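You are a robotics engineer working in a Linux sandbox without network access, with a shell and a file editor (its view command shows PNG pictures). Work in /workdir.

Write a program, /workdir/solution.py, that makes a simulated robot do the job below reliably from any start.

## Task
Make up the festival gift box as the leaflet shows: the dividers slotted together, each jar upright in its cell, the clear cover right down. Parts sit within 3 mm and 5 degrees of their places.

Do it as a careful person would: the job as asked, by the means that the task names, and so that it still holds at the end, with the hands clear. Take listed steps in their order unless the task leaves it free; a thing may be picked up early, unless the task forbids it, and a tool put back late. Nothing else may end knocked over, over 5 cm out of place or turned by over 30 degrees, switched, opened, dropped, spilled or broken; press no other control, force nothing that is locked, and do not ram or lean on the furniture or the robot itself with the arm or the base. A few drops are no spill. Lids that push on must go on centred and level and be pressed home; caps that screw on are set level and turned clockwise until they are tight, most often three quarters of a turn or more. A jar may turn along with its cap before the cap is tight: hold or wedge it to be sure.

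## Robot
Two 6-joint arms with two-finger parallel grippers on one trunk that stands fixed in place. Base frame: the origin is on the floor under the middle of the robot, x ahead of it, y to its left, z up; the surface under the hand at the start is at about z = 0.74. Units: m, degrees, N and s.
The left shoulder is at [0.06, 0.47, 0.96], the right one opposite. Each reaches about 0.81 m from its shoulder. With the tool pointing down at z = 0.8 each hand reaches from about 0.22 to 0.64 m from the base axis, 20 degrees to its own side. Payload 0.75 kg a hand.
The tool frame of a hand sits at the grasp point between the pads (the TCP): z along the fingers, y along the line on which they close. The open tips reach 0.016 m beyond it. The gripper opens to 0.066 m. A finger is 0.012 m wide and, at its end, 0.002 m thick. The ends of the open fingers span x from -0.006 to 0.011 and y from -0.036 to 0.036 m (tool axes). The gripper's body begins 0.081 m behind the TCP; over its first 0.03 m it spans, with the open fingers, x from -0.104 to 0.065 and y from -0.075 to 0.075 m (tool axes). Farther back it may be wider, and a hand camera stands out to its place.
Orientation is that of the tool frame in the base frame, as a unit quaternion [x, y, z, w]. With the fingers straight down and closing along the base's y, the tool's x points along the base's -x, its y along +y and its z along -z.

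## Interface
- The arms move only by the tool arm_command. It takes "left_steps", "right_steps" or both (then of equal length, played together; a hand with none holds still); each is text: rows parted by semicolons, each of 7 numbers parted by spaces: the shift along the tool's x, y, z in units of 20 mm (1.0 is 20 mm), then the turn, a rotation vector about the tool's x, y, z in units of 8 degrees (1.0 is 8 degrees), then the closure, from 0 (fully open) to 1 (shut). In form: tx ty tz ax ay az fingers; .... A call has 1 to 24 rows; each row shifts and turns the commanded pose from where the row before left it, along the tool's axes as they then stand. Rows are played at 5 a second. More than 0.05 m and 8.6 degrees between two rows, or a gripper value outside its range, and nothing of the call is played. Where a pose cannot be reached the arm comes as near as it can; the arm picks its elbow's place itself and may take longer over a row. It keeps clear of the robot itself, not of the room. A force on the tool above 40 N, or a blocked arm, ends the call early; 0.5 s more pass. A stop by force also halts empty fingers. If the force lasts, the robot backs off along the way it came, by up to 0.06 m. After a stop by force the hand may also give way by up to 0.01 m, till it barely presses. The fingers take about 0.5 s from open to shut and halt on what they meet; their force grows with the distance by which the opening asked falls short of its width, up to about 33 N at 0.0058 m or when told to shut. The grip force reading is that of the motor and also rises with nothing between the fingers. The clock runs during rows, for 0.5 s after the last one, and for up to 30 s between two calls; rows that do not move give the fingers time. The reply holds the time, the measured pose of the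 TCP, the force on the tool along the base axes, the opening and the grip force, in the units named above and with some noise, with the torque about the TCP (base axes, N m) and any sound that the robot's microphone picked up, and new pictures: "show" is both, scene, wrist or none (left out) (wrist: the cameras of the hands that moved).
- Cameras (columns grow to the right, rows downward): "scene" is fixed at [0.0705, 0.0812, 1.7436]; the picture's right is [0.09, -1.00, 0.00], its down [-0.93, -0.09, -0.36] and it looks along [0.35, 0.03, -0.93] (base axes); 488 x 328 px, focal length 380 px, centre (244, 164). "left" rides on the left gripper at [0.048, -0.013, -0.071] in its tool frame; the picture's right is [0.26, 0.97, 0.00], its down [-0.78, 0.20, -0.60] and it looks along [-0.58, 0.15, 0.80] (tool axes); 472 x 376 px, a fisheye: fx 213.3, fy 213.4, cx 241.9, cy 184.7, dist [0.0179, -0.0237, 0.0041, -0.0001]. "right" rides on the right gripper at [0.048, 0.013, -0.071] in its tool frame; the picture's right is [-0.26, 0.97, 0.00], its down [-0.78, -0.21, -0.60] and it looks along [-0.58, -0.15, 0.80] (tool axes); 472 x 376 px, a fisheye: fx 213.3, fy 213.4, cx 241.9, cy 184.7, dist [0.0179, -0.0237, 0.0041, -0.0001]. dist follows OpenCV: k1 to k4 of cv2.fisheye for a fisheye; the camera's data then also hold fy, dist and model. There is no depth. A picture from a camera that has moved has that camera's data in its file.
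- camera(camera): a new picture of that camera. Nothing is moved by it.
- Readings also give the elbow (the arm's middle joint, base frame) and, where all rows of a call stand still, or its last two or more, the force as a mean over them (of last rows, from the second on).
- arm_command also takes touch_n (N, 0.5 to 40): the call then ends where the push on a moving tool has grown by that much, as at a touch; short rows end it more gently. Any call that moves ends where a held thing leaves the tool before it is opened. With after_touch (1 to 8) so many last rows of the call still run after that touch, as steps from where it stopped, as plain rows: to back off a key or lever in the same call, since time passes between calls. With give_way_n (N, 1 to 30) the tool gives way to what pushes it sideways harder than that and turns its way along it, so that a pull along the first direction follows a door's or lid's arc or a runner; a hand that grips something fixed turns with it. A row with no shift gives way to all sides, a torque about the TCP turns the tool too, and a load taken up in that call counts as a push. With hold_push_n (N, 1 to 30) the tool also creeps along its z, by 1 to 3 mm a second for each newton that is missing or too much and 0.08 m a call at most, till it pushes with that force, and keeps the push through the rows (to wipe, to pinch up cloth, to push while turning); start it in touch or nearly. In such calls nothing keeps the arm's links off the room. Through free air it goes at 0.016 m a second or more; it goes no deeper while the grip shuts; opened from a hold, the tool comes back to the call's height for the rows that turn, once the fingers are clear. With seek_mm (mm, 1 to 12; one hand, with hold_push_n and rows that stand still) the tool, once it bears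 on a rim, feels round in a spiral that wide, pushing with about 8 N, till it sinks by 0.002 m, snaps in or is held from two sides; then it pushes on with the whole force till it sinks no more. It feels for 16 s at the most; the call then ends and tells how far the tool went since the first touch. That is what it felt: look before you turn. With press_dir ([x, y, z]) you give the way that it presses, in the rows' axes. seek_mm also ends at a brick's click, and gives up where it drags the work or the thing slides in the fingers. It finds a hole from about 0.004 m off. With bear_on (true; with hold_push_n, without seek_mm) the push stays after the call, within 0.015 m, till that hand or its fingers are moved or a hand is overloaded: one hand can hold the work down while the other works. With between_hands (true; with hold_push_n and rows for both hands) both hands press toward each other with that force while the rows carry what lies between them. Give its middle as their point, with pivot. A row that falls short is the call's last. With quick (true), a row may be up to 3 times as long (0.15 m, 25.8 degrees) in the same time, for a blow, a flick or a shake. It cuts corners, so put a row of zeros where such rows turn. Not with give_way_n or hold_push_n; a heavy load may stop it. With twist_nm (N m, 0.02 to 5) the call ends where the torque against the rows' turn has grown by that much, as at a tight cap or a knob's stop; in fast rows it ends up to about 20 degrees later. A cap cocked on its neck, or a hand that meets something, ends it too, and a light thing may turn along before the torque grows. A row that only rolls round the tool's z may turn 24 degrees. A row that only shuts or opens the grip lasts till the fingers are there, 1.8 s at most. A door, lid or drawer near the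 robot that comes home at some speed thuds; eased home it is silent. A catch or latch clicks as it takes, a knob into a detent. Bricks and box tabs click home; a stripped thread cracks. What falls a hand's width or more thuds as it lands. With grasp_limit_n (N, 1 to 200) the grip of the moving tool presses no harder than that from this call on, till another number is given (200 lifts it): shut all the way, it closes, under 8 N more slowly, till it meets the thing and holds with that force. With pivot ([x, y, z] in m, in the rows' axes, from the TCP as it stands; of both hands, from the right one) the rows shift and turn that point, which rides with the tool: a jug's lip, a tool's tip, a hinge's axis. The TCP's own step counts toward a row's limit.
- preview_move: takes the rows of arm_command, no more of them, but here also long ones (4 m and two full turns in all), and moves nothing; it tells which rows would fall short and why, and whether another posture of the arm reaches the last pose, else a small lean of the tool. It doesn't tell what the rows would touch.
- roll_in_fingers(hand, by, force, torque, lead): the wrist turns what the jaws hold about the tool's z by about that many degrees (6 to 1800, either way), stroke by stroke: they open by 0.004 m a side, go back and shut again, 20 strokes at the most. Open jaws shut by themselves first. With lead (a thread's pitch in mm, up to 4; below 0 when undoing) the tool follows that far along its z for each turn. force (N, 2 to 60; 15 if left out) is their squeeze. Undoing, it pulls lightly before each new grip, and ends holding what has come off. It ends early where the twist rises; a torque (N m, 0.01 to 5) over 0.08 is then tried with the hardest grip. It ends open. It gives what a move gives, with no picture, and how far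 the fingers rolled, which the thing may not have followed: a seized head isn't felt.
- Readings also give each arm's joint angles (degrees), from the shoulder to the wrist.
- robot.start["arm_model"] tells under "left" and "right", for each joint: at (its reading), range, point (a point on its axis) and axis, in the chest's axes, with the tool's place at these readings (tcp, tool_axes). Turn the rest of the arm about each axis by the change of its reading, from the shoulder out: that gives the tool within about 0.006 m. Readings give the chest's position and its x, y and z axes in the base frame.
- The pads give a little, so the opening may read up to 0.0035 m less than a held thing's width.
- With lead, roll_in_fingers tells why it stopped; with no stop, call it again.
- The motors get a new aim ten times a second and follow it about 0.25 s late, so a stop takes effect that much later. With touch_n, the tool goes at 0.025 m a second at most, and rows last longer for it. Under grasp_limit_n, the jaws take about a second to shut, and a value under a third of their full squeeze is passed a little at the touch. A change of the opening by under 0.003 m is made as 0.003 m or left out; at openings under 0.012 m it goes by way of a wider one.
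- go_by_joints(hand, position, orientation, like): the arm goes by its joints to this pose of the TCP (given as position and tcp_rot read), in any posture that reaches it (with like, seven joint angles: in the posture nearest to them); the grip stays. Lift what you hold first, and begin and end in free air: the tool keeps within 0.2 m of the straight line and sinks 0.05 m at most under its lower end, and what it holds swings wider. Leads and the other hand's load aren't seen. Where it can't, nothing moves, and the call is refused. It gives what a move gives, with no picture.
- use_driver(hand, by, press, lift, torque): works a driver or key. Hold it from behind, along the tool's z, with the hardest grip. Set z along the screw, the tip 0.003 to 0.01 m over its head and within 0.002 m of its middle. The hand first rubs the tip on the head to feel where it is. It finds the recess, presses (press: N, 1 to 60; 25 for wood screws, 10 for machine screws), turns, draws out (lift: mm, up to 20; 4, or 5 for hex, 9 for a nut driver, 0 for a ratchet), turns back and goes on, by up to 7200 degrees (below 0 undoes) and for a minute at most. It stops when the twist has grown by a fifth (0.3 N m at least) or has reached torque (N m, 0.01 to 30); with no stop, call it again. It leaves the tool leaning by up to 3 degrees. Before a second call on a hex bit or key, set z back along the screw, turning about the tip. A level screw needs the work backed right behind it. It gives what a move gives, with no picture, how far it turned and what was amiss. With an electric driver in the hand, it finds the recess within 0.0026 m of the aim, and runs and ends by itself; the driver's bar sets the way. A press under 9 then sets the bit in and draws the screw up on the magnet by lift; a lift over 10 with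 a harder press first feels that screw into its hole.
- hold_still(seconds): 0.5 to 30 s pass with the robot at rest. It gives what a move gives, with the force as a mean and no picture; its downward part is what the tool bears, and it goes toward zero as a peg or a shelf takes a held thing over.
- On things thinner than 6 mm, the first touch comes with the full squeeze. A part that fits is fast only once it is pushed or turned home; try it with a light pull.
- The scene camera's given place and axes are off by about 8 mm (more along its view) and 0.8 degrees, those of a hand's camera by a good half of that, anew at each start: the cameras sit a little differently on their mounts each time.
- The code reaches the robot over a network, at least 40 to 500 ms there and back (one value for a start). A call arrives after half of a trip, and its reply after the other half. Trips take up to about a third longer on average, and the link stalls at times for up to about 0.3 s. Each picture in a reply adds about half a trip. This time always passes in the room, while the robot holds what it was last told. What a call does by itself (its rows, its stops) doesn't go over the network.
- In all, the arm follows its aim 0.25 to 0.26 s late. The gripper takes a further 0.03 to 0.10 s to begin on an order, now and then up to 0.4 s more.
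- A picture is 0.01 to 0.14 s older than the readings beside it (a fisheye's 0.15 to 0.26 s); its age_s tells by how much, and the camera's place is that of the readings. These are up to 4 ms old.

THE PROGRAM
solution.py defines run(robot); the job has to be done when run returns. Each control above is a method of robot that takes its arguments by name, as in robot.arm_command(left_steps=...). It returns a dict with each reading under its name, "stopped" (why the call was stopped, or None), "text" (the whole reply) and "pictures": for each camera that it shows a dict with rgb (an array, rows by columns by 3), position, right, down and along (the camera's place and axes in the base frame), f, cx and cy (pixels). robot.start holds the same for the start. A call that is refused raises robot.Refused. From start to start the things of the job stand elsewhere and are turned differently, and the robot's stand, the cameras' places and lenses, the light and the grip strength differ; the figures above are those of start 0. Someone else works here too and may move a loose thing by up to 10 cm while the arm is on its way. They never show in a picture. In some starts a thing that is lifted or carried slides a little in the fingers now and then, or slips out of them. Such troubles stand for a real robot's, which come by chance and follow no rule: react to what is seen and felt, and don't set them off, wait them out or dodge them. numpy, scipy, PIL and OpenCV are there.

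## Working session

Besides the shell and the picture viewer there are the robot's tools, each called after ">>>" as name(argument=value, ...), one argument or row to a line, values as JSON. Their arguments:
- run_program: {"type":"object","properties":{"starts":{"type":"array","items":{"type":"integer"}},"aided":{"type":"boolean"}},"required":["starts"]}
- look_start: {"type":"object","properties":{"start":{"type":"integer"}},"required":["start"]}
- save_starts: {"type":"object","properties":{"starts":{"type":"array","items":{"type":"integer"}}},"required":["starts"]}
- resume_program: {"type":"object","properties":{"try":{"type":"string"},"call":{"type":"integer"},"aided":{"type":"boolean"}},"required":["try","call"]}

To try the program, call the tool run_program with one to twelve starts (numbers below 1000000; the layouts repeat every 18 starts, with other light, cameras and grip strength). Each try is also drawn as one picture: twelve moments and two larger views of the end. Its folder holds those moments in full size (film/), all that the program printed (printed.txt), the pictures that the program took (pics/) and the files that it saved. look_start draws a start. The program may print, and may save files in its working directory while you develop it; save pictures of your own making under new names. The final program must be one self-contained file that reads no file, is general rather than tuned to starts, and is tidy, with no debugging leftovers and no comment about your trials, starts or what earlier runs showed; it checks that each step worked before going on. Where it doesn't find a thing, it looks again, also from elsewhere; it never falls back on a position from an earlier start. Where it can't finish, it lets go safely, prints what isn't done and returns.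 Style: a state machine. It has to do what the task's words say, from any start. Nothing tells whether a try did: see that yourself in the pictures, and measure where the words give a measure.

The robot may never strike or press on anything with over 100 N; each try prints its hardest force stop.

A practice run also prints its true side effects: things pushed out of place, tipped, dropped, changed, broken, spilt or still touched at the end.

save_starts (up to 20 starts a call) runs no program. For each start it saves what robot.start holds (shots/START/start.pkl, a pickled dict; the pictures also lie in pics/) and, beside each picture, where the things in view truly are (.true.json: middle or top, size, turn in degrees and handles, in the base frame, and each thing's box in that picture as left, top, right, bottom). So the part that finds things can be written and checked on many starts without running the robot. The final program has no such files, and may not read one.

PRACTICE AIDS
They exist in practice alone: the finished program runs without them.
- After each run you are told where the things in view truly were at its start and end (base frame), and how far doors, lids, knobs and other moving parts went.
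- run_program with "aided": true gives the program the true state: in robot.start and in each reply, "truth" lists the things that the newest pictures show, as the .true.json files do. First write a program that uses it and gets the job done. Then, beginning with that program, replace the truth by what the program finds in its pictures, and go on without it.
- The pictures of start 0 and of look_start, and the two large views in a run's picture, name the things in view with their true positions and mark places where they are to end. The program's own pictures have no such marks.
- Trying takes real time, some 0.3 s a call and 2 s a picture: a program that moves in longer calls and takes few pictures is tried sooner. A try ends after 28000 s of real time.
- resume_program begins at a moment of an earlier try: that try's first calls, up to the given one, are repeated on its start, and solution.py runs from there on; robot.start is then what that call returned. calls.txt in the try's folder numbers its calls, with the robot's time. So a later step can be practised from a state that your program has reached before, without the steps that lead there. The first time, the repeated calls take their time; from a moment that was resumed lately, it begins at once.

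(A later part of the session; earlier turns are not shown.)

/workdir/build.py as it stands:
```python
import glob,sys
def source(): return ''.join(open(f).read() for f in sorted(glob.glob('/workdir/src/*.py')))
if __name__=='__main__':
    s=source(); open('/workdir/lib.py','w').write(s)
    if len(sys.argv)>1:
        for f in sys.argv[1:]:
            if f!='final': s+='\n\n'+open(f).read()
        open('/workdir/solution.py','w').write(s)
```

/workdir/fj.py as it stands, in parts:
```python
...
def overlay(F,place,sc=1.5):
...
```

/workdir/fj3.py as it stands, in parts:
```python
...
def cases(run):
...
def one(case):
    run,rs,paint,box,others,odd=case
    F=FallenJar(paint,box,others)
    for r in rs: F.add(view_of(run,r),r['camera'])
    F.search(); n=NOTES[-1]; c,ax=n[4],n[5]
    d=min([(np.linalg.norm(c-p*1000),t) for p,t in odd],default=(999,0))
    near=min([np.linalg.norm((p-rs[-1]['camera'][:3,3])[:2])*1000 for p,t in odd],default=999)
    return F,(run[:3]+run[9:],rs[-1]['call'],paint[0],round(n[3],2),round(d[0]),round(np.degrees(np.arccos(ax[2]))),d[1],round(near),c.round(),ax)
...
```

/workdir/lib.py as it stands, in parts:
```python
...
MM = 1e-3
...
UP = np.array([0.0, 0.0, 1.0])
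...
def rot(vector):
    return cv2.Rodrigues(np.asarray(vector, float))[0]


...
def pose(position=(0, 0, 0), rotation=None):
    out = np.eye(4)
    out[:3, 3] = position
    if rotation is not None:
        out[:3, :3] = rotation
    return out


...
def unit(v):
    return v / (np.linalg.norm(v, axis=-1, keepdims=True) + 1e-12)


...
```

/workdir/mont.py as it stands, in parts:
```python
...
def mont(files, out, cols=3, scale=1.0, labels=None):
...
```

```bash
cd /workdir && sed -n 471,910p src/60_job.py
```

```text
                wall = inv(box) @ arm.facing(box @ turn @ flat(-WALL_MIDDLE * MM, step * PITCH * MM, RIM * MM, 90 * DEG))
                lean = self.lean_for(arm, [box @ wall, goal @ wall], 0 * UP, 50)
                options.append((lean + (abs(step) + (side > 0)) * 20 * DEG, lean, arm, wall))
        if self.strain(box) < self.strain(goal) + 5 * DEG or self.pulls >= 5 or not options:
            return self.next_part
        self.pulls += 1
        _, lean, arm, wall = by_cost(options)[0]
        hold = grasp(wall[:3, 3], yaw_of(wall), lean, 15)
        self.pick(Load(arm, None, None, None, None), box, hold, lambda view, _: self.see_box(view), 30, 25, (5, 11))
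        held, self.load = self.load.held, None
        arm.move(raised(goal @ inv(held), 1), step=10, free=False)
        arm.grip(30)
        self.scene.put("box", arm.tool() @ held, 10)
        arm.rise(40)
        arm.opening = OPEN
        if self.see_box(self.look(arm, self.scene.where("box")[:3, 3], 220)) is None:
            raise Trouble("the box is not where it was drawn")
        return self.pull_box

    def next_part(self):
        self.box = self.scene.where("box")
        if len(self.seated) < 4:
            return self.check_divider if self.unchecked else self.fetch_divider
        if self.unchecked or self.covered:
            return self.finish if self.covered else self.check_cover
        if self.astray() is not None:
            return self.centre_jar
        if len(self.filled) < len(CELLS):
            return self.find_jar if self.lost() else self.fetch_jar
        return self.fetch_cover if self.inspected else self.inspect

    def divider_load(self, source):
        """The next divider as a load, its place as the hand faces it, and the hand's pose on it."""
        number = len(self.seated)
        lean, arm, (place, seat) = self.divider_hand(source, self.box @ divider_seat(number))
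        note("divider", arm.side, lean / DEG)
        load = Load(arm, self.model(divider_blocks(number < 2)), inv(self.box) @ seat,
                    spread(1.5, 0.3, 2, 0.5, 1.5, 0.3, about=DIVIDER_GRIP), self.seat_divider, number, self.other(arm))
        return load, place, grasp(DIVIDER_GRIP, 0, lean + 5 * DEG, 13)

    def fetch_divider(self):
        slots_up = len(self.seated) < 2
        rack = next((k for k, kind in self.racked.items() if kind in (None, slots_up)), None)
        if rack is None:
            self.racked = dict.fromkeys(range(4))
            raise Trouble("no divider of the right kind is in sight")
        self.racked[rack] = self.racked.pop(rack)  # If this one fails, the others come first.
        board = self.scene.where("board")
        load, place, hold = self.divider_load(board @ rack_place(rack))
        on_board, load.rack = inv(board) @ place, rack

        def see(view, _):
            board = self.see_board(view)
            if board is not None and self.racked[rack] is None:
                gold, broken = top_edge(view, inv(camera_of(view)) @ board @ on_board)
                note("edge", gold, broken)
                if gold > 0.3:
                    self.racked[rack] = broken > 0.25
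                else:
                    del self.racked[rack]
            return board @ on_board if board is not None and self.racked.get(rack) == slots_up else None

        self.pick(load, place, hold, see, 20, 200, (1, 4.5))
        del self.racked[rack]
        self.scene.loosen("board", 3)
        load.arm.rise(22, free=False)
        return self.seat_divider

    def dip(self, far):
        """Brings the near or the far lower corner of the divider into its groove; the far one weaves its way down."""
        def tilted(up, aside):
            if far:
                return by_corners((-1.3, 0, DEPTH - 7), (aside, DEPTH + up))
            return by_corners((0.7, aside, DEPTH + up), (aside, DEPTH + 10 + up))

        side = 1
        for attempt in range(6):
            if not far or attempt % 2 == 0:
                self.load.arm.reach(self.goal(tilted(3, 0)), within=0.8, step=6, free=not far)
            way = WEAVE if far else [(-5.5, 0 if attempt < 2 else -0.6)]
            offset = self.nudge(*(tilted(up, side * aside) for up, aside in way), step=2 if far else 5)
            along, aside, height = shifts(offset, DIVIDER_CORNERS)[int(far)]
            note("dip", int(far), along, aside, height)
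            if along > 2.3:
                raise Trouble("the divider has slid out of its groove")
            if height < DEPTH - 3:
                return
            side = np.sign(aside)
        raise Trouble("the divider does not enter its groove")

    def seat_divider(self):
        """Dips one lower corner into its groove, then the other, and lowers the divider."""
        self.hover(by_corners((0, 0, DEPTH + 35), (0, DEPTH + 35)), 5)
        self.hover(by_corners((0.7, 0, DEPTH + 8), (0, DEPTH + 14)), 1.5)
        self.dip(far=False)
        self.dip(far=True)
        for height in (HEIGHT / 2 + 3, HEIGHT / 2 - 6, 0.5):
            along, aside, _ = self.offset()[:3, 3] / MM
            along, aside = along - np.clip(along + 0.5, -0.4, 1.5), aside - np.clip(aside / 2, -0.5, 0.5)
            highest = shifts(self.nudge(pose(np.array([along, aside, height]) * MM)), DIVIDER_CORNERS)[:, 2].max()
            if highest > DEPTH - 1:
                raise Trouble("the divider rests on the rim")
            if highest > height + 6:
                break  # It binds in the hand; between open fingers it slides down its grooves.
        self.unchecked = self.load
        self.release(14)
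        return self.check_divider

    def see_divider(self, view, load):
        """The offset from its seat of a divider in the box, which is right down or caught on the slots or the rim."""
        if self.see_box(view) is None:
            return None
        heights = ((0, 0), (HEIGHT / 2, HEIGHT / 2), (5, DEPTH), (DEPTH, 5), (DEPTH, DEPTH))
        guesses = [self.box @ load.seat @ by_corners((0, 0, near), (0, far)) for near, far in heights]
        model = Screened(load.model, self.box_solid(), inv(camera_of(view)) @ self.box)
        place = self.see_best(view, model, guesses, spread(1, 0.35, 3, 0.4, 2, 0.25), 0.27)
        return None if place is None else inv(self.box @ load.seat) @ place

    def check_divider(self):
        """Takes the divider up again unless it is seen to be right down."""
        load = self.unchecked
        self.post(load.watcher)
        for turn in (None, 0, 25, -25):
            view = load.watcher.view() if turn is None else self.look(load.watcher, self.box[:3, 3], 230, turn, 30)
            offset = self.see_divider(view, load)
            note("placed", None if offset is None else shifts(offset, DIVIDER_CORNERS).ravel())
            if offset is not None and shifts(offset, DIVIDER_CORNERS)[:, 2].max() < 4:
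                self.seated.append(load.number)
                self.unchecked = None
                return self.next_part
            if offset is not None and turn is not None:
                break
        else:
            raise Trouble("the divider is not seen in the box")
        self.post(load.watcher)
        load, place, hold = self.divider_load(self.box @ load.seat @ offset)
        in_box = inv(self.box) @ place
        self.pick(load, place, hold, lambda view, _: None if self.see_box(view) is None else self.box @ in_box,
                  20, 200, (1, 4.5))
        raise Trouble("the divider was not right down")

    def jar_load(self, number, point, turns):
        """The jar for that cell as a load, its place as the hand faces it, and the hand's pose on it."""
        others = np.array([top for _, top in self.standing()] + [(9, 9, 9)])
        others = others[np.linalg.norm(others - point, axis=1) > JAR_RADIUS * MM]
        options = []
        for arm in self.arms:
            seat = arm.facing(self.box @ lid_seat(number), 90 * DEG)
            for yaw in turns(arm, seat):
                place = flat(*point, yaw)
                fingers = apply(place, np.array([(0, 36, 0), (0, -36, 0)]) * MM)
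                room = np.linalg.norm((others[:, None] - fingers)[..., :2], axis=-1).min() / MM - JAR_RADIUS
                lean = self.lean_for(arm, [place, seat], 0 * UP, 60)
                cost = lean + 0.05 * abs(wrap(yaw - yaw_of(seat))) + max(0, 14 - room) * 3 * DEG
                options.append((cost, lean, arm, place, seat))
        _, lean, arm, place, seat = by_cost(options)[0]
        load = Load(arm, Lid(CELLS[number][0]), inv(self.box) @ seat, spread(2, 0.6, 2, 0.6, 2, 0.1), self.seat_jar,
                    number)
        return load, place, grasp(0 * UP, 0, lean, 18)

    def pick_jar(self, load, place, hold):
        def see(view, place):
            if self.in_box(place[:3, 3]):
                self.see_box(view)
            guesses = [place] + [pose(point) for paint, point in search_lids(view, camera_of(view), TRAY_FLOOR + JAR_HEIGHT)
                                 if paint == load.model.paint and apart(pose(point), place) < 25]
            lid = self.see_best(view, load.model, guesses, spread(5, 5, 3, 0.7, 0.7, 0.1), 0.3)
            return None if lid is None else flat(*lid[:3, 3], yaw_of(place))

        self.pick(load, place, hold, see, 62, 22, (40, 47))

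    def fetch_jar(self):
        number = next(k for k in range(len(CELLS)) if k not in self.filled)
        paint = CELLS[number][0]
        seat = self.box @ lid_seat(number)
        point = min((jar[1] for jar in self.jars if jar[0] == paint), key=lambda point: apart(pose(point), seat))
        self.shunned = [point]
        self.pick_jar(*self.jar_load(number, point, lambda arm, _: arm.azimuth(point) + np.arange(-90, 91, 10) * DEG))
        self.shunned = []
        self.forget_jar(point)
        self.load.arm.rise(15, free=False)
        return self.seat_jar

    def seat_jar(self):
        self.hover(pose(UP * (JAR_HEIGHT + 14) * MM), 5)
        self.hover(pose(UP * (DEPTH + 6) * MM), 1.0)
        if self.nudge(pose(UP * (DEPTH - 12) * MM))[2, 3] > (DEPTH - 5) * MM:
            raise Trouble("the jar does not enter its cell")
        return self.set_jar_down

    def set_jar_down(self):
        load = self.load
        for _ in range(5):
            load.arm.reach(self.goal(pose(UP * 3 * MM)), within=0.9, step=8)
            off = shifts(self.nudge(pose(-UP * 0.7 * MM)), JAR_ENDS)
            if off[0, 2] < 1.3 and np.linalg.norm(off[:, :2], axis=1).max() < 1.4:
                break
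        point = (load.seat @ self.offset())[:3, 3]
        lids = self.see_packed(self.release(60).view(), [load.number])
        self.filled[load.number] = lids.get(load.number, point)
        self.inspected = False
        note("placed", (self.filled[load.number] - load.seat[:3, 3]) / MM, load.number in lids)
        return self.next_part

    def astray(self):
        """A cell whose jar is worth setting nearer to the middle; the one that was set last is held to a finer limit."""
        for k in self.filled:
            limit = 2 + 0.2 * self.centrings[k] if k == list(self.filled)[-1] and not self.inspected else 2.7
            if self.off_centre(k) > limit and self.centrings[k] < 5:
                return k
        return None

    def centre_jar(self):
        number = self.astray()
        self.centrings[number] += 1
        point = apply(self.box, self.filled[number])
        self.pick_jar(*self.jar_load(number, point, lambda _, seat: [yaw_of(seat)]))
        del self.filled[number]
        self.load.arm.rise(3, free=False)
        self.watch()
        return self.set_jar_down

    def inspect(self):
        """Measures all the jars in the box from several sides."""
        seen = {k: [] for k in self.filled}
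        point = raised(self.box, JAR_HEIGHT)[:3, 3]
        for count, turn in enumerate((30, -30, 0, 60, -60)):
            if count < 2 or not all(seen.values()):
                for k, lid in self.see_packed(self.look(self.nearer(point), point, 200, turn), seen).items():
                    seen[k].append(lid)
        self.filled = {k: np.mean(lids, 0) for k, lids in seen.items() if lids}
        note("inspect", np.array([(self.filled[k] - lid_seat(k)[:3, 3])[:2] / MM for k in self.filled]).round(1).ravel())
        if len(self.filled) < len(CELLS):
            raise Trouble("a jar does not stand in its cell")
        self.inspected = True
        return self.next_part

    def spot_jar(self, point):
        """Looks at the point from three sides; returns the finder and the pose of a jar that was lost, or None."""
        views = []
        for turn, lean in ((45, 25), (-45, 25), (0, 6)):
            views.append(self.look(self.nearer(point), point, 250, turn, lean))
            self.see_all(views[-1])
            if not self.lost():
                return None
        for paint in self.lost():
            finder = FallenJar(paint, self.standing())
            for view in views:
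                finder.add(view, camera_of(view))
            place = finder.search()
            if place is not None:
                return finder, place
        return None

    def find_jar(self):
        """Searches for the jars that are lost; nothing more goes into the box until all are accounted for."""
        middle = beneath(pose(self.tray.mean(0)))
        self.see_all(self.look(self.nearer(middle), middle, 280))
        for point in [self.mishap, beneath(self.box), middle] + SWEEP:
            self.fallen = self.spot_jar(point) if self.lost() else None
            if self.fallen and apart(self.fallen[1], pose(point)) > 90:
                self.fallen = self.spot_jar(beneath(self.fallen[1]))
            if self.fallen or not self.lost():
                return self.fetch_fallen if self.fallen else self.next_part
        raise Missing(f"cannot find a jar with a {self.lost()[0]} lid")

    def fetch_fallen(self):
        """Grips a jar that stands or lies anyhow across its lid, so that the wrist can bring it upright."""
        (finder, place), self.shunned = self.fallen, []
        top, axis = place[:3, 3], place[:3, 2]
        note("fallen at", top / MM, axis)
        self.rescues += 1
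        if self.rescues > 25:
            raise Missing("a jar does not stay on its foot")
        if axis[2] > np.cos(12 * DEG) and top[2] < TABLE_Z + (JAR_HEIGHT + 10) * MM and not self.in_box(top):
            self.jars.append((finder.paint, top))
            return self.next_part
        options = []
        for arm, turn, slant in itertools.product(self.arms, np.arange(0, 360, 10) * DEG, np.arange(-10, 101, 5) * DEG):
            target = place @ pose(-UP * 10 * MM, hand_down(turn, slant)) @ pose(-PAD - UP * 8 * MM)
            lean = np.arccos(-target[2, 2])
            if lean < 36 * DEG:
                options.append((max(0, slant - 40 * DEG) + 0.4 * lean + 0.5 * abs(target[2, 1]), arm, target))
        arm, target = self.best_way(options)

        def see(view, place):
            self.see_box(view)
            finder.add(view, camera_of(view))
            rating, place = finder.refine(place[:3, 3], axis, 5, 0)
            note("refined", rating, apply(place, [0, 0, -0.026]) / MM)
            return place if rating > 0.2 else None

        self.pick(Load(arm, None, None, None, self.stand_jar), place, inv(place) @ target, see, 56, 30, (40, 50))
        arm.rise(40, free=False)
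        return self.stand_jar

    def stand_jar(self):
        """Sets the jar that had fallen on its foot in a free place, as near to the tray's middle as may be."""
        arm, held, options = self.load.arm, self.load.held, []
        slant, outward = np.arctan2(-held[0, 2], -held[2, 2]), Lid(None).outward
        foot = (outward * JAR_RADIUS - UP * JAR_HEIGHT) * MM
        for x in np.arange(self.tray[:, 0].min() + 30 * MM, self.tray[:, 0].max(), 15 * MM):
            for y in np.arange(-0.48, 0.5, 15 * MM):
                spot = flat(x, y, TABLE_Z)
                if self.clearance(apply(spot, (outward * JAR_RADIUS + UP * 15) * MM)) < 10:
                    continue
                for turn, most in itertools.product((-70, -45, 0, 45, 70), (35, 48)):
                    target = pose(rotation=hand_down(arm.azimuth((x, y)) + turn * DEG, min(slant, most * DEG)))
                    rim = apply(target @ held, foot)
                    target[:3, 3] = spot[:3, 3] + UP * (TRAY_FLOOR + 1) * MM - np.r_[rim[:, :2].mean(0), rim[:, 2].min()]
                    options.append((max(0, slant - most * DEG) + apart(spot, pose(self.tray.mean(0))) * MM, arm, target))
        _, target = self.best_way(options)
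        note("stand", xyy(target), slant / DEG, np.arccos(-target[2, 2]) / DEG)
        self.make_room(arm, target)
        self.travel(arm, raised(target, 20), 2)
        arm.reach(target, within=1.5, step=8, free=False)
        self.release(58)
        self.mishap = beneath(target)
        return self.find_jar

    def fetch_cover(self):
        self.search("the cover", lambda: self.cover is not None, self.scene.where("board")[:3, 3])
        turn = flat(0, 0, 0, 45 * DEG)
        arm = self.nearer(self.cover[:3, 3])
        places = [arm.facing(t @ turn, 90 * DEG) for t in (self.cover, self.box @ COVER_SEAT)]
        lean = self.lean_for(arm, places, BOW, 70)
        place, seat = (t @ inv(turn) for t in places)
        self.cover = None

        def see(view, place):
            return self.see(view, Cover(), place, spread(6, 6, 4, 2, 2, 3), 0.45)

        load = Load(arm, Cover(), inv(self.box) @ seat, spread(2, 2, 3, 2, 2, 2), self.seat_cover)
        self.pick(load, place, grasp(BOW, 45 * DEG, lean + 3 * DEG, 19), see, OPEN, 200, (33, 45))
        arm.rise(40, free=False)
        return self.seat_cover

    def seat_cover(self):
        self.hover(pose(UP * (JAR_HEIGHT + 25) * MM), 5)
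        self.hover(pose(UP * (RIM + 4) * MM), 0.9)
        for height in (RIM - 12, 8, -1.5):
            for _ in range(3):
                if shifts(self.nudge(pose(UP * height * MM)), COVER_CORNERS)[:, 2].max() < max(height + 4, 2):
                    break
            else:
                raise Trouble("the cover does not go down")
        self.unchecked = self.load
        self.release(OPEN)
        return self.check_cover

    def check_cover(self):
        load, cover = self.unchecked, None
        for turn in (None, 35, -35):
            view = load.arm.view() if turn is None else self.look(load.arm, apply(self.box, BOW / 2), 250, turn)
            if self.see_box(view) is None:
                continue
            guesses = [raised(self.box @ load.seat, height) for height in (0, RIM / 2, RIM)]
            cover = self.see_best(view, load.model, guesses, spread(3, 3, 4, 3, 3, 2), 0.45)
            if cover is not None:
                off = shifts(inv(self.box @ load.seat) @ cover, COVER_CORNERS)
                note("placed", off.ravel())
                if off[:, 2].mean() < 2.5 and off[:, 2].max() < 4:
                    self.covered, self.unchecked = True, None
                    return self.next_part
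        self.cover, self.unchecked = cover, None
        raise Trouble("the cover is not seen to be right down")

    def finish(self):
        for arm in self.arms:
            self.park(arm)

    def holding(self):
        load = self.load
        return load is not None and load.arm.width > 1 and abs(load.arm.width - load.width) < 1 + 0.1 * load.width

    @staticmethod
    def let_go(arm):
        arm.grip(max(arm.opening, min(arm.width + 12, OPEN)))
        arm.rise(np.clip((TRAVEL_Z - arm.tool()[2, 3]) / MM, 5, 45), free=False)
        arm.opening = OPEN

    def put_back(self):
        """Sets the load down where it was taken from."""
        load = self.load
        self.make_room(load.arm, load.origin)
        self.travel(load.arm, raised(load.origin, 25), 2)
        load.arm.reach(raised(load.origin, 1), within=1.0, step=8, free=False)
        self.release(min(load.width + 15, OPEN))
        if load.rack is not None:
            self.racked[load.rack] = load.number < 2
        self.mishap = beneath(load.origin)
        self.see_all(self.look(load.arm, self.mishap, 260))
        return self.pull_box

    def recover(self):
        """After a setback: goes on with the load if the hand still has it, else lets go and looks about."""
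        load = self.load
        if self.holding():
            load.arm.rise(max(10, (TRAVEL_Z - load.arm.tool()[2, 3]) / MM), free=False)
            load.setbacks += 1
            return load.state if load.setbacks < 4 else self.put_back
        self.load, arm = None, self.busy
        self.mishap = beneath(arm.tool())
        if len(self.seated) == 4:
            self.jars = []  # Any of them may have been moved.
        self.let_go(arm)
        self.see_all(self.look(arm, self.mishap, 260))
        if load is not None:
            note("DROPPED")
            for turn in (40, -40):
                self.see_all(self.look(load.arm, self.mishap, 260, turn))
            if load.rack is not None and self.in_box(self.mishap):
                self.unchecked = load
            elif load.rack is not None:
                self.racked[load.rack] = None
        return self.survey if self.tray is None else self.pull_box

    def give_up(self):
        if self.holding():
            self.put_back()
        self.let_go(self.busy)
        return self.finish


def run(robot):
    job = Job(robot)
    state, setbacks = job.survey, [0] * 15
    while state:
        note("state", state.__name__)
        try:
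            state = state()
        except (Trouble, robot.Refused, np.linalg.LinAlgError) as trouble:
            print("Setback:", trouble)
            note("TROUBLE", str(trouble))
            setbacks[job.progress()] += getattr(trouble, "weight", 1)
            count = setbacks[job.progress()]
            state = job.recover if count < 10 else job.give_up if count < 16 else None
    print("Not done: " + "; ".join(job.undone()) if job.undone() else "The gift box is made up.")
```

```bash
cd /workdir && cat dbg.py test_drop.py fj3.py dv.py fl.py d4.sh lg.py ov.py
```

```text
import pickle, time, traceback
np.set_printoptions(suppress=True, precision=2, linewidth=200)
LOG = open('log.txt', 'w'); REC = []; CALLS = [0, 0.0]; LAST = {}
def xyy(t): return np.r_[t[:3,3]/MM,yaw_of(t)/DEG].round(1)
def note(kind, *a):
    if len(a) == 2 and isinstance(a[0], View):
        v, f = a
        REC.append(dict(kind=kind, call=v.call, side=v.arm.side, meta=v.meta, white=v.white, q=v.q, errors=v.arm.errors.copy(), camera=camera_of(v), lens=v.arm.lens(),
                        opening=v.opening, pose=f.pose, guess=f.pose @ inv(to_pose(f.six)), share=f.share, info=f.info, points=f.matches.points, errs=f.errors, model=f.model, truth=v.truth))
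        a = ('%s %s sh %.2f sup %.0f sur %.1f' % (v.arm.side[0], f.model, f.share, f.support, f.surprise), f.six / np.repeat([MM, DEG], 3), xyy(camera_of(v) @ f.pose))
        if kind == 'see' and f.model.startswith('Lid') and np.linalg.norm(f.pose[:3, 3]) > 0.16: return
    print(CALLS[0], '%.0f' % CALLS[1], kind, *[round(x, 2) if isinstance(x, float) else x for x in a], file=LOG, flush=True)
class Spy:
    def __init__(s, robot): s.r = robot; s.start = robot.start; s.Refused = robot.Refused; LAST['d'] = robot.start
    def __getattr__(s, name):
        def call(**kw):
            d = getattr(s.r, name)(**kw); CALLS[0] += 1; CALLS[1] = d.get('t', CALLS[1]); LAST['d'] = d
            if 'left_position' in d: LAST['r'] = d
            if d.get('stopped'): note('STOP', d['stopped'], d['text'][:300].replace('\n', ' | '))
            elif any('out of reach' in k for k in d): note('SHORT', [x for x in d['text'].split('\n') if 'out of reach' in x])
            elif name == 'arm_command' and not d['text'].startswith('t:'): note('TEXT', d['text'].split('\nt:')[0][:300])
            return d
        return call
_view, _move, _run, _fit = Arm.view, Arm.move, run, Fit.__init__
def fit_init(s, view, model, *a, **k):
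    _fit(s, view, model, *a, **k); model = model.model if isinstance(model, Screened) else model; s.model = type(model).__name__ + (':' + model.paints[0] if isinstance(model, Solid) else ':' + getattr(model, 'paint', ''))
def view(s, reply=None):
    v = _view(s, reply); d = reply or LAST['d']; v.call = 0 if reply else CALLS[0]; v.truth = d.get('truth')
    v.meta = {k: x for k, x in d['pictures'][s.side].items() if k != 'rgb'}
    return v
def move(s, *t, **k):
    a = s.tool(); want = s.joints_for(t[-1], s.q) if np.linalg.norm(t[-1][:3,3]-a[:3,3]) < 0.1 else None; _move(s, *t, **k); b = s.tool(); MOVES[-1].update(want=want, free=k.get('free', True))
    note('move', s.side[0], '' if k.get('free', True) else 'C', '%.0f' % (np.linalg.norm(t[-1][:3,3]-a[:3,3])/MM), xyy(b)[:3], 'err', (b[:3,3]-t[-1][:3,3])/MM, rotvec(b[:3,:3]@t[-1][:3,:3].T)/DEG, 'F', LAST['r'][s.side+'_ft_force'])
MOVES = []; _play = Arm.play
def play(s, commands, **k):
    m = dict(side=s.side, call=CALLS[0] + 1, q0=s.q.copy(), commands=np.array(commands), band=s.band.copy(), opening=s.opening, width=s.width); MOVES.append(m)
    try: _play(s, commands, **k)
    finally: m.update(q1=s.q.copy(), F=LAST['r'][s.side + '_ft_force'], M=LAST['r'][s.side + '_moment'], t=CALLS[1], stopped=s.stopped, cmd=s.command.copy())
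Arm.view, Arm.move, Fit.__init__, Arm.play = view, move, fit_init, play
def run(robot):
    t0 = time.time()
    try:
        _run(Spy(robot))
    except Exception:
        note('CRASH', traceback.format_exc()); print(traceback.format_exc()[-600:])
    print('real %.0f cpu %.0f' % (time.time() - t0, time.process_time()))
    pickle.dump(REC, open('rec.pkl', 'wb')); pickle.dump(MOVES, open('moves.pkl', 'wb'))
DONE = set()
_seat = Job.seat_jar
def seat_jar(s):
    n = s.load.number
    if n in (1, 3, 5, 7) and n not in DONE:
        DONE.add(n); arm = s.load.arm
        rng = np.random.RandomState(int(abs(s.start['left_ft_force'][0] * 1000 + s.box[0, 3] * 1e5)) + n)
        kind = rng.choice(['box', 'box', 'tray', 'path'])
        here = arm.tool()[:3, 3]
        p = {'box': s.box[:3, 3] + np.r_[rng.uniform(-0.06, 0.06, 2), 0], 'tray': here + np.r_[rng.uniform(-0.04, 0.04, 2), 0],
             'path': here + rng.uniform(0.2, 0.8) * (s.box[:3, 3] - here)}[kind]
        p[2] = TRAVEL_Z
        s.travel(arm, arm.within_reach(pose(p, arm.tool()[:3, :3])))
        if kind != 'box' or rng.rand() < 0.3:
            for k in range(20):
                ax = rng.uniform(0, 2 * np.pi); t = pose(arm.tool()[:3, 3], rot(np.array([np.cos(ax), np.sin(ax), 0]) * 38 * DEG) @ arm.tool()[:3, :3])
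                if arm.stretch(t) < REACH and t[2, 2] < -0.65 and arm.has_way([t]): arm.move(t); break
        arm.grip(60); note('TESTDROP', kind, p / MM); s.arms[0].robot.hold_still(seconds=1.5); raise Trouble('test drop ' + kind)
    return _seat(s)
Job.seat_jar = seat_jar
import sys,re,os
from dv import *
from fj import overlay
PAINT={'a':'blue','r':'orange','g':'pink'}
def cases(run):
    R=rec(run); by={}
    for r in R: by[r['call']]=r
    calls=sorted(by); out=[]
    for l in open(f'runs/{run}/log.txt'):
        m=re.match(r'(\d+) \d+ fallen (blue|orange|pink)',l)
        if not m: continue
        c=int(m[1]); cs=[x for x in calls if x<=c][-3:]; T={}
        old=[r for r in R if r['call']<=c]
        def last(kind):
            for r in old[::-1]:
                if r['model'].startswith(kind) and r['share']>0.5: return r['camera']@r['pose']
        for x in [x for x in calls if x<=c][-5:]:
            for t in by[x]['truth']:
                if 'jar' in t['name'] and 'tray' not in t['name']:
                    T={k:v for k,v in T.items() if np.linalg.norm(np.array(k)-t['centre'])>0.02}; T[tuple(t['centre'])]=t
        box=last('Packed'); 
        tb=[t for r in old[-60:] for t in r['truth'] if 'gift' in t['name']][-1]; shift=box[:3,3]*[1,1,0]-np.r_[tb['centre'][:2],0]
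        odd=[t for t in T.values() if t['tilt']>3 or t['centre'][2]>0.775]
        others=[Prism(pose(t['centre']+shift),0,22,57,PAINT[t['name'][0]]) for t in T.values() if t not in odd]
        others+=[Prism(box@divider_seat(k),np.array([LENGTH,THICKNESS])/2,0,33) for k in range(4)]+[Prism(last('Solid:wood'),BOARD_HALF,0,RAIL_TOP),Prism(last('Cover'),COVER_HALF,0,85)]
        out.append((run,[by[x] for x in cs],m[2],Prism(box,WALL_OUT,0,RIM),others,[(np.array(t['centre'])+shift,t['tilt']) for t in odd]))
    return out
def one(case):
    run,rs,paint,box,others,odd=case
    F=FallenJar(paint,box,others)
    for r in rs: F.add(view_of(run,r),r['camera'])
    F.search(); n=NOTES[-1]; c,ax=n[4],n[5]
    d=min([(np.linalg.norm(c-p*1000),t) for p,t in odd],default=(999,0))
    near=min([np.linalg.norm((p-rs[-1]['camera'][:3,3])[:2])*1000 for p,t in odd],default=999)
    return F,(run[:3]+run[9:],rs[-1]['call'],paint[0],round(n[3],2),round(d[0]),round(np.degrees(np.arccos(ax[2]))),d[1],round(near),c.round(),ax)
def row(case): return one(case)[1]
if __name__=='__main__':
    from multiprocessing import Pool
    C=[]
    for run in sorted(glob.glob('runs/02[37]_*')):
        cs=cases(os.path.basename(run)); C+=cs[:int(sys.argv[1])]
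    t0=time.time()
    with Pool(2) as p: rows=p.map(row,C)
    pickle.dump(rows,open('fj3.pkl','wb')); print(len(rows),time.time()-t0)
    good=[r for r in rows if r[4]<12 and abs(r[5]-r[6])<20]
    print('good',len(good),np.sort([r[3] for r in good]))
    print('wrong ratings',np.sort([r[3] for r in rows if r[4]>=30])[::-1][:25])
    for r in rows:
        if r not in [] and not any(r is g for g in good) and (r[3]>0.45 or r[7]<120): print(*r[:9])
from lib import *
import pickle,json,time,glob
from PIL import Image
from mont import mont
np.set_printoptions(suppress=True,precision=2,linewidth=170)
def big(v,sc=2): return cv2.resize(v.rgb.astype(np.uint8),None,fx=sc,fy=sc,interpolation=cv2.INTER_CUBIC)
def dots(im,px,col,sc=2,r=1):
    for q in (px+0.5)*sc-0.5:
        if np.abs(q).max()<1e4: cv2.circle(im,(int(round(q[0]*16)),int(round(q[1]*16))),int(r*12),col,-1,cv2.LINE_AA,4)
    return im
def show(v,fits,sc=2):
    im=big(v,sc)
    for f in fits if isinstance(fits,(list,tuple)) else [fits]:
        px=v.pixels(apply(f.pose,f.matches.points)); g=np.abs(f.errors)<0.8
        dots(im,px[g],(0,255,0),sc); dots(im,px[~g],(0,128,255),sc)
    return im
def truth(start,name):
    T={}
    for c in ['scene','left','right']:
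        for t in json.load(open(f'/workdir/shots/{start%18}/pics/000_{c}.true.json'))['things']:
            if name in t['name']: T[tuple(t['centre'])]=t
    return [T[k] for k in sorted(T)]
class Fake:
    def __init__(s,start): s.start=start
def load(st): return pickle.load(open(f'/workdir/shots/{st}/start.pkl','rb'))
import lib
NOTES=[]
lib.note=lambda *a: NOTES.append(a)
U6=np.repeat([MM,DEG],3)
def xyy(t): return np.r_[t[:3,3]/MM,yaw_of(t)/DEG].round(1)
def tpose(st,name,k=0):
    t=truth(st,name)[k]; return flat(*t['centre'][:2],0.74,t['yaw']*DEG)
def rec(run): return pickle.load(open(f'/workdir/runs/{run}/rec.pkl','rb'))
def pic_file(run,call,side):
    if call==0: return f'/workdir/runs/{run}/pics/000_{side}.png'
    calls=[int(l.split()[0]) for l in open(f'/workdir/runs/{run}/calls.txt') if 'camera' in l]
    files=sorted((f for f in glob.glob(f'/workdir/runs/{run}/pics/*.png') if '/000_' not in f),key=lambda f:int(f.split('/')[-1].split('_')[0]))
    return files[calls.index(call)]
def view_of(run,r):
    p=dict(r['meta']); p['rgb']=np.array(Image.open(pic_file(run,r['call'],r['side'])).convert('RGB')); return View(p,r['white'])
def show_rec(run,rs,sc=2):
    v=view_of(run,rs[0]); im=big(v,sc)
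    for r in rs:
        px=v.pixels(apply(r['pose'],r['points'])); g=np.abs(r['errs'])<0.8
        dots(im,px[g],(0,255,0) if r['kind']!='held' else (0,255,255),sc); dots(im,px[~g],(0,64,255),sc)
    return im
import sys,re
from dv import *
for st in sys.argv[2:]:
    run=f'{sys.argv[1]}_start{st}'; L=open(f'runs/{run}/log.txt').read().split('\n')
    k=max(i for i,l in enumerate(L) if 'TESTDROP' in l); print('==',run); n=0
    for l in L[k:]:
        if re.search('TESTDROP|fallen|refined| stand |TROUBLE| grip |SHORT',l) and 'state' not in l and 'fallen at' not in l:
            n+=1
            if n<14: print('  ',re.sub(' +',' ',l)[:130])
    R=rec(run); T={}
    for r in R[-400:]:
        for t in r['truth'] or []:
            if 'jar' in t['name'] and t['tilt']>3: T[t['name'][:4]]=(r['call'],t['centre'],t['tilt'])
    print('   truth',T)
for r in runs/$1_start*; do echo -n $r; grep " dip \| slide \|TROUBLE\| divider \|placed" $r/log.txt | awk '{ if ($3=="dip"||$3=="slide") printf "%s%s(%.1f,%.1f,%.1f) ", substr($3,1,1),$4,$5,$6,$7; else if ($3=="divider") printf "\n  [%s %s]: ",$1,$4; else if ($3=="TROUBLE") printf "TROUBLE(%s %s) ", $7,$8; }'; echo; done
import sys,re
# lg.py run from to [pattern]
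run,a,b=sys.argv[1],int(sys.argv[2]),int(sys.argv[3]); pat=sys.argv[4] if len(sys.argv)>4 else '.'
for l in open(f'/workdir/runs/{run}/log.txt'):
    w=l.split()
    if w and w[0].isdigit() and a<=int(w[0])<=b and re.search(pat,l): print(re.sub(r'\[ +','[',re.sub(' +',' ',l.rstrip())).replace(' ]',']')[:135])
from dv import *
import sys
# ov.py run cols scale crop calls...
run=sys.argv[1]; R=rec(run); sc=float(sys.argv[3]); ims=[]
x0,y0,x1,y1=[int(int(x)*sc) for x in sys.argv[4].split(',')] if sys.argv[4]!='-' else (0,0,9999,9999)
for c in sys.argv[5:]: ims.append(show_rec(run,[r for r in R if r['call']==int(c)],sc)[y0:y1,x0:x1])
mont(ims,'v/a.png',int(sys.argv[2]),1,sys.argv[5:])
```

```bash
cd /workdir && sed -i "s/for r in old\[-60:\] for t in r\['truth'\]/for r in old for t in (r['truth'] or [])/" fj3.py && cat fj.py | head -30 && python3 build.py && time OMP_NUM_THREADS=1 timeout 560 python3 fj3.py 12
```

```text
from dv import *
def overlay(F,place,sc=1.5):
    ims=[]
    for v,cam,signs in F.pictures:
        im=big(v,sc); P=apply(place,F.points); N=F.normals@place[:3,:3].T; vis=((cam[:3,3]-P)*N).sum(1)>0
        px=v.pixels(apply(inv(cam),P)); c=px.mean(0)*sc
        dots(im,px[vis&F.on_lid][::2],(0,255,0),sc,0.7); dots(im,px[vis&~F.on_lid][::2],(0,255,255),sc,0.7)
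        sg=cv2.resize(np.dstack([signs[...,0]*0.5+0.5,np.clip(signs[...,1]+0.5,0,1),signs[...,0]*0])*255,None,fx=sc,fy=sc).astype(np.uint8)
        x,y=int(np.clip(c[0]-110,0,im.shape[1]-220)),int(np.clip(c[1]-110,0,im.shape[0]-220))
        ims+= [np.vstack([im[y:y+220,x:x+220],sg[y:y+220,x:x+220]])]
    return ims
def test(run,calls,paint):
    R=rec(run); rs=[[r for r in R if r['call']==c][-1] for c in calls]
    T={tuple(t['centre']):t for r in rs for t in r['truth'] if 'jar' in t['name'] and 'tray' not in t['name']}
    st=[({'a':'blue','r':'orange','g':'pink'}[t['name'][0]],np.array(t['centre'])+UP*0.026) for t in T.values() if t['tilt']<3]
    F=FallenJar(paint,st)
    for r in rs: F.add(view_of(run,r),r['camera'])
    t0=time.time(); p=F.search(); print(NOTES[-1],'%.1fs'%(time.time()-t0))
    if p is not None: print(' centre',apply(p,[0,0,-0.026])*1000,'tilt',np.degrees(np.arccos(p[2,2])))
    print(' true',[(t['centre'],t['tilt']) for t in T.values() if t['tilt']>=3])
    return overlay(F,p) if p is not None else []
if __name__=='__main__':
    ims=test('022_start204',(393,395,397),'blue')
    test('022_start204',(393,395,397),'pink'); test('022_start204',(393,395,397),'orange')
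    mont(ims,'v/a.png',3,1)
151 246.32665538787842
good 100 [0.18 0.26 0.28 0.3  0.38 0.39 0.42 0.47 0.48 0.5  0.57 0.58 0.6  0.6  0.61 0.63 0.64 0.67 0.71 0.73 0.76 0.78 0.78 0.79 0.8  0.8  0.82 0.83 0.83 0.83 0.83 0.84 0.85
 0.86 0.86 0.86 0.87 0.87 0.87 0.88 0.89 0.89 0.89 0.89 0.9  0.9  0.9  0.9  0.91 0.91 0.91 0.91 0.91 0.91 0.91 0.91 0.92 0.92 0.92 0.93 0.93 0.93 0.93 0.93 0.93 0.94
 0.94 0.94 0.94 0.94 0.94 0.94 0.94 0.94 0.94 0.94 0.94 0.95 0.95 0.95 0.95 0.95 0.95 0.95 0.95 0.96 0.96 0.97 0.97 0.97 0.97 0.97 0.97 0.98 0.98 0.98 0.98 0.98 0.99
 0.99]
wrong ratings [0.89 0.87 0.84 0.83 0.78 0.47 0.45 0.39 0.38 0.24 0.22 0.21 0.21 0.19 0.19 0.18 0.17 0.15 0.15 0.12 0.11 0.11 0.1  0.1  0.1 ]
02710 316 o 0.47 89 107 151 371 [350.  90. 767.]
02712 263 o 0.74 8 86 173 121 [386. 172. 775.]
02712 284 o 0.48 11 74 173 187 [384. 172. 779.]
02712 313 o 0.47 18 112 173 263 [379. 192. 778.]
02712 313 b 0.52 16 116 173 263 [380. 191. 776.]
02714 646 b 0.83 999 1 0 999 [343. 356. 770.]
02714 653 b 0.78 999 3 0 999 [281. -18. 770.]
02714 660 b 0.87 999 4 0 999 [345. 356. 770.]
02714 667 b 0.84 999 1 0 999 [345. 356. 770.]
02714 674 b 0.89 999 5 0 999 [387. -17. 772.]
027204 618 b 0.5 12 132 149 25 [315.  88. 776.]
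0275 485 b 0.46 9 39 76 232 [502. -86. 774.]
0275 506 b 0.56 11 37 76 256 [503. -91. 772.]
0278 448 o 0.56 12 84 117 285 [ 361. -100.  777.]
real	4m7.735s
user	7m34.415s
sys	0m31.341s
```

```bash
cd /workdir && cat > fj4.py <<'EOF'
import sys
from fj3 import *
ims=[]
for a in sys.argv[1:]:
    run,call,p=a.split(':')
    c=[c for c in cases(run) if c[1][-1]['call']==int(call) and c[2][0]==p][0]
    F,row=one(c); print(row, c[5])
    ims+=overlay(F,pose(row[8]*MM,rot(unit(np.cross(UP,row[9]))*np.arccos(row[9][2]))),2)
mont(ims,'v/a.png',6,1)
EOF
OMP_NUM_THREADS=1 python3 fj4.py 027_start12:263:o 027_start204:618:b 027_start8:448:o 027_start5:485:b
```

```text
('02712', 263, 'o', np.float64(0.74), 8, 86, 173, 121, array([386., 172., 775.]), array([ 0.02, -1.  ,  0.06])) [(array([0.38, 0.18, 0.77]), 173)]
('027204', 618, 'b', np.float64(0.5), 12, 132, 149, 25, array([315.,  88., 776.]), array([-0.09,  0.73, -0.67])) [(array([0.31, 0.09, 0.79]), 149)]
('0278', 448, 'o', np.float64(0.56), 12, 84, 117, 285, array([ 361., -100.,  777.]), array([-0.11,  0.99,  0.1 ])) [(array([ 0.37, -0.11,  0.77]), 117)]
('0275', 485, 'b', np.float64(0.46), 9, 39, 76, 232, array([502., -86., 774.]), array([-0.4 , -0.48,  0.78])) [(array([ 0.5 , -0.08,  0.77]), 76)]
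```

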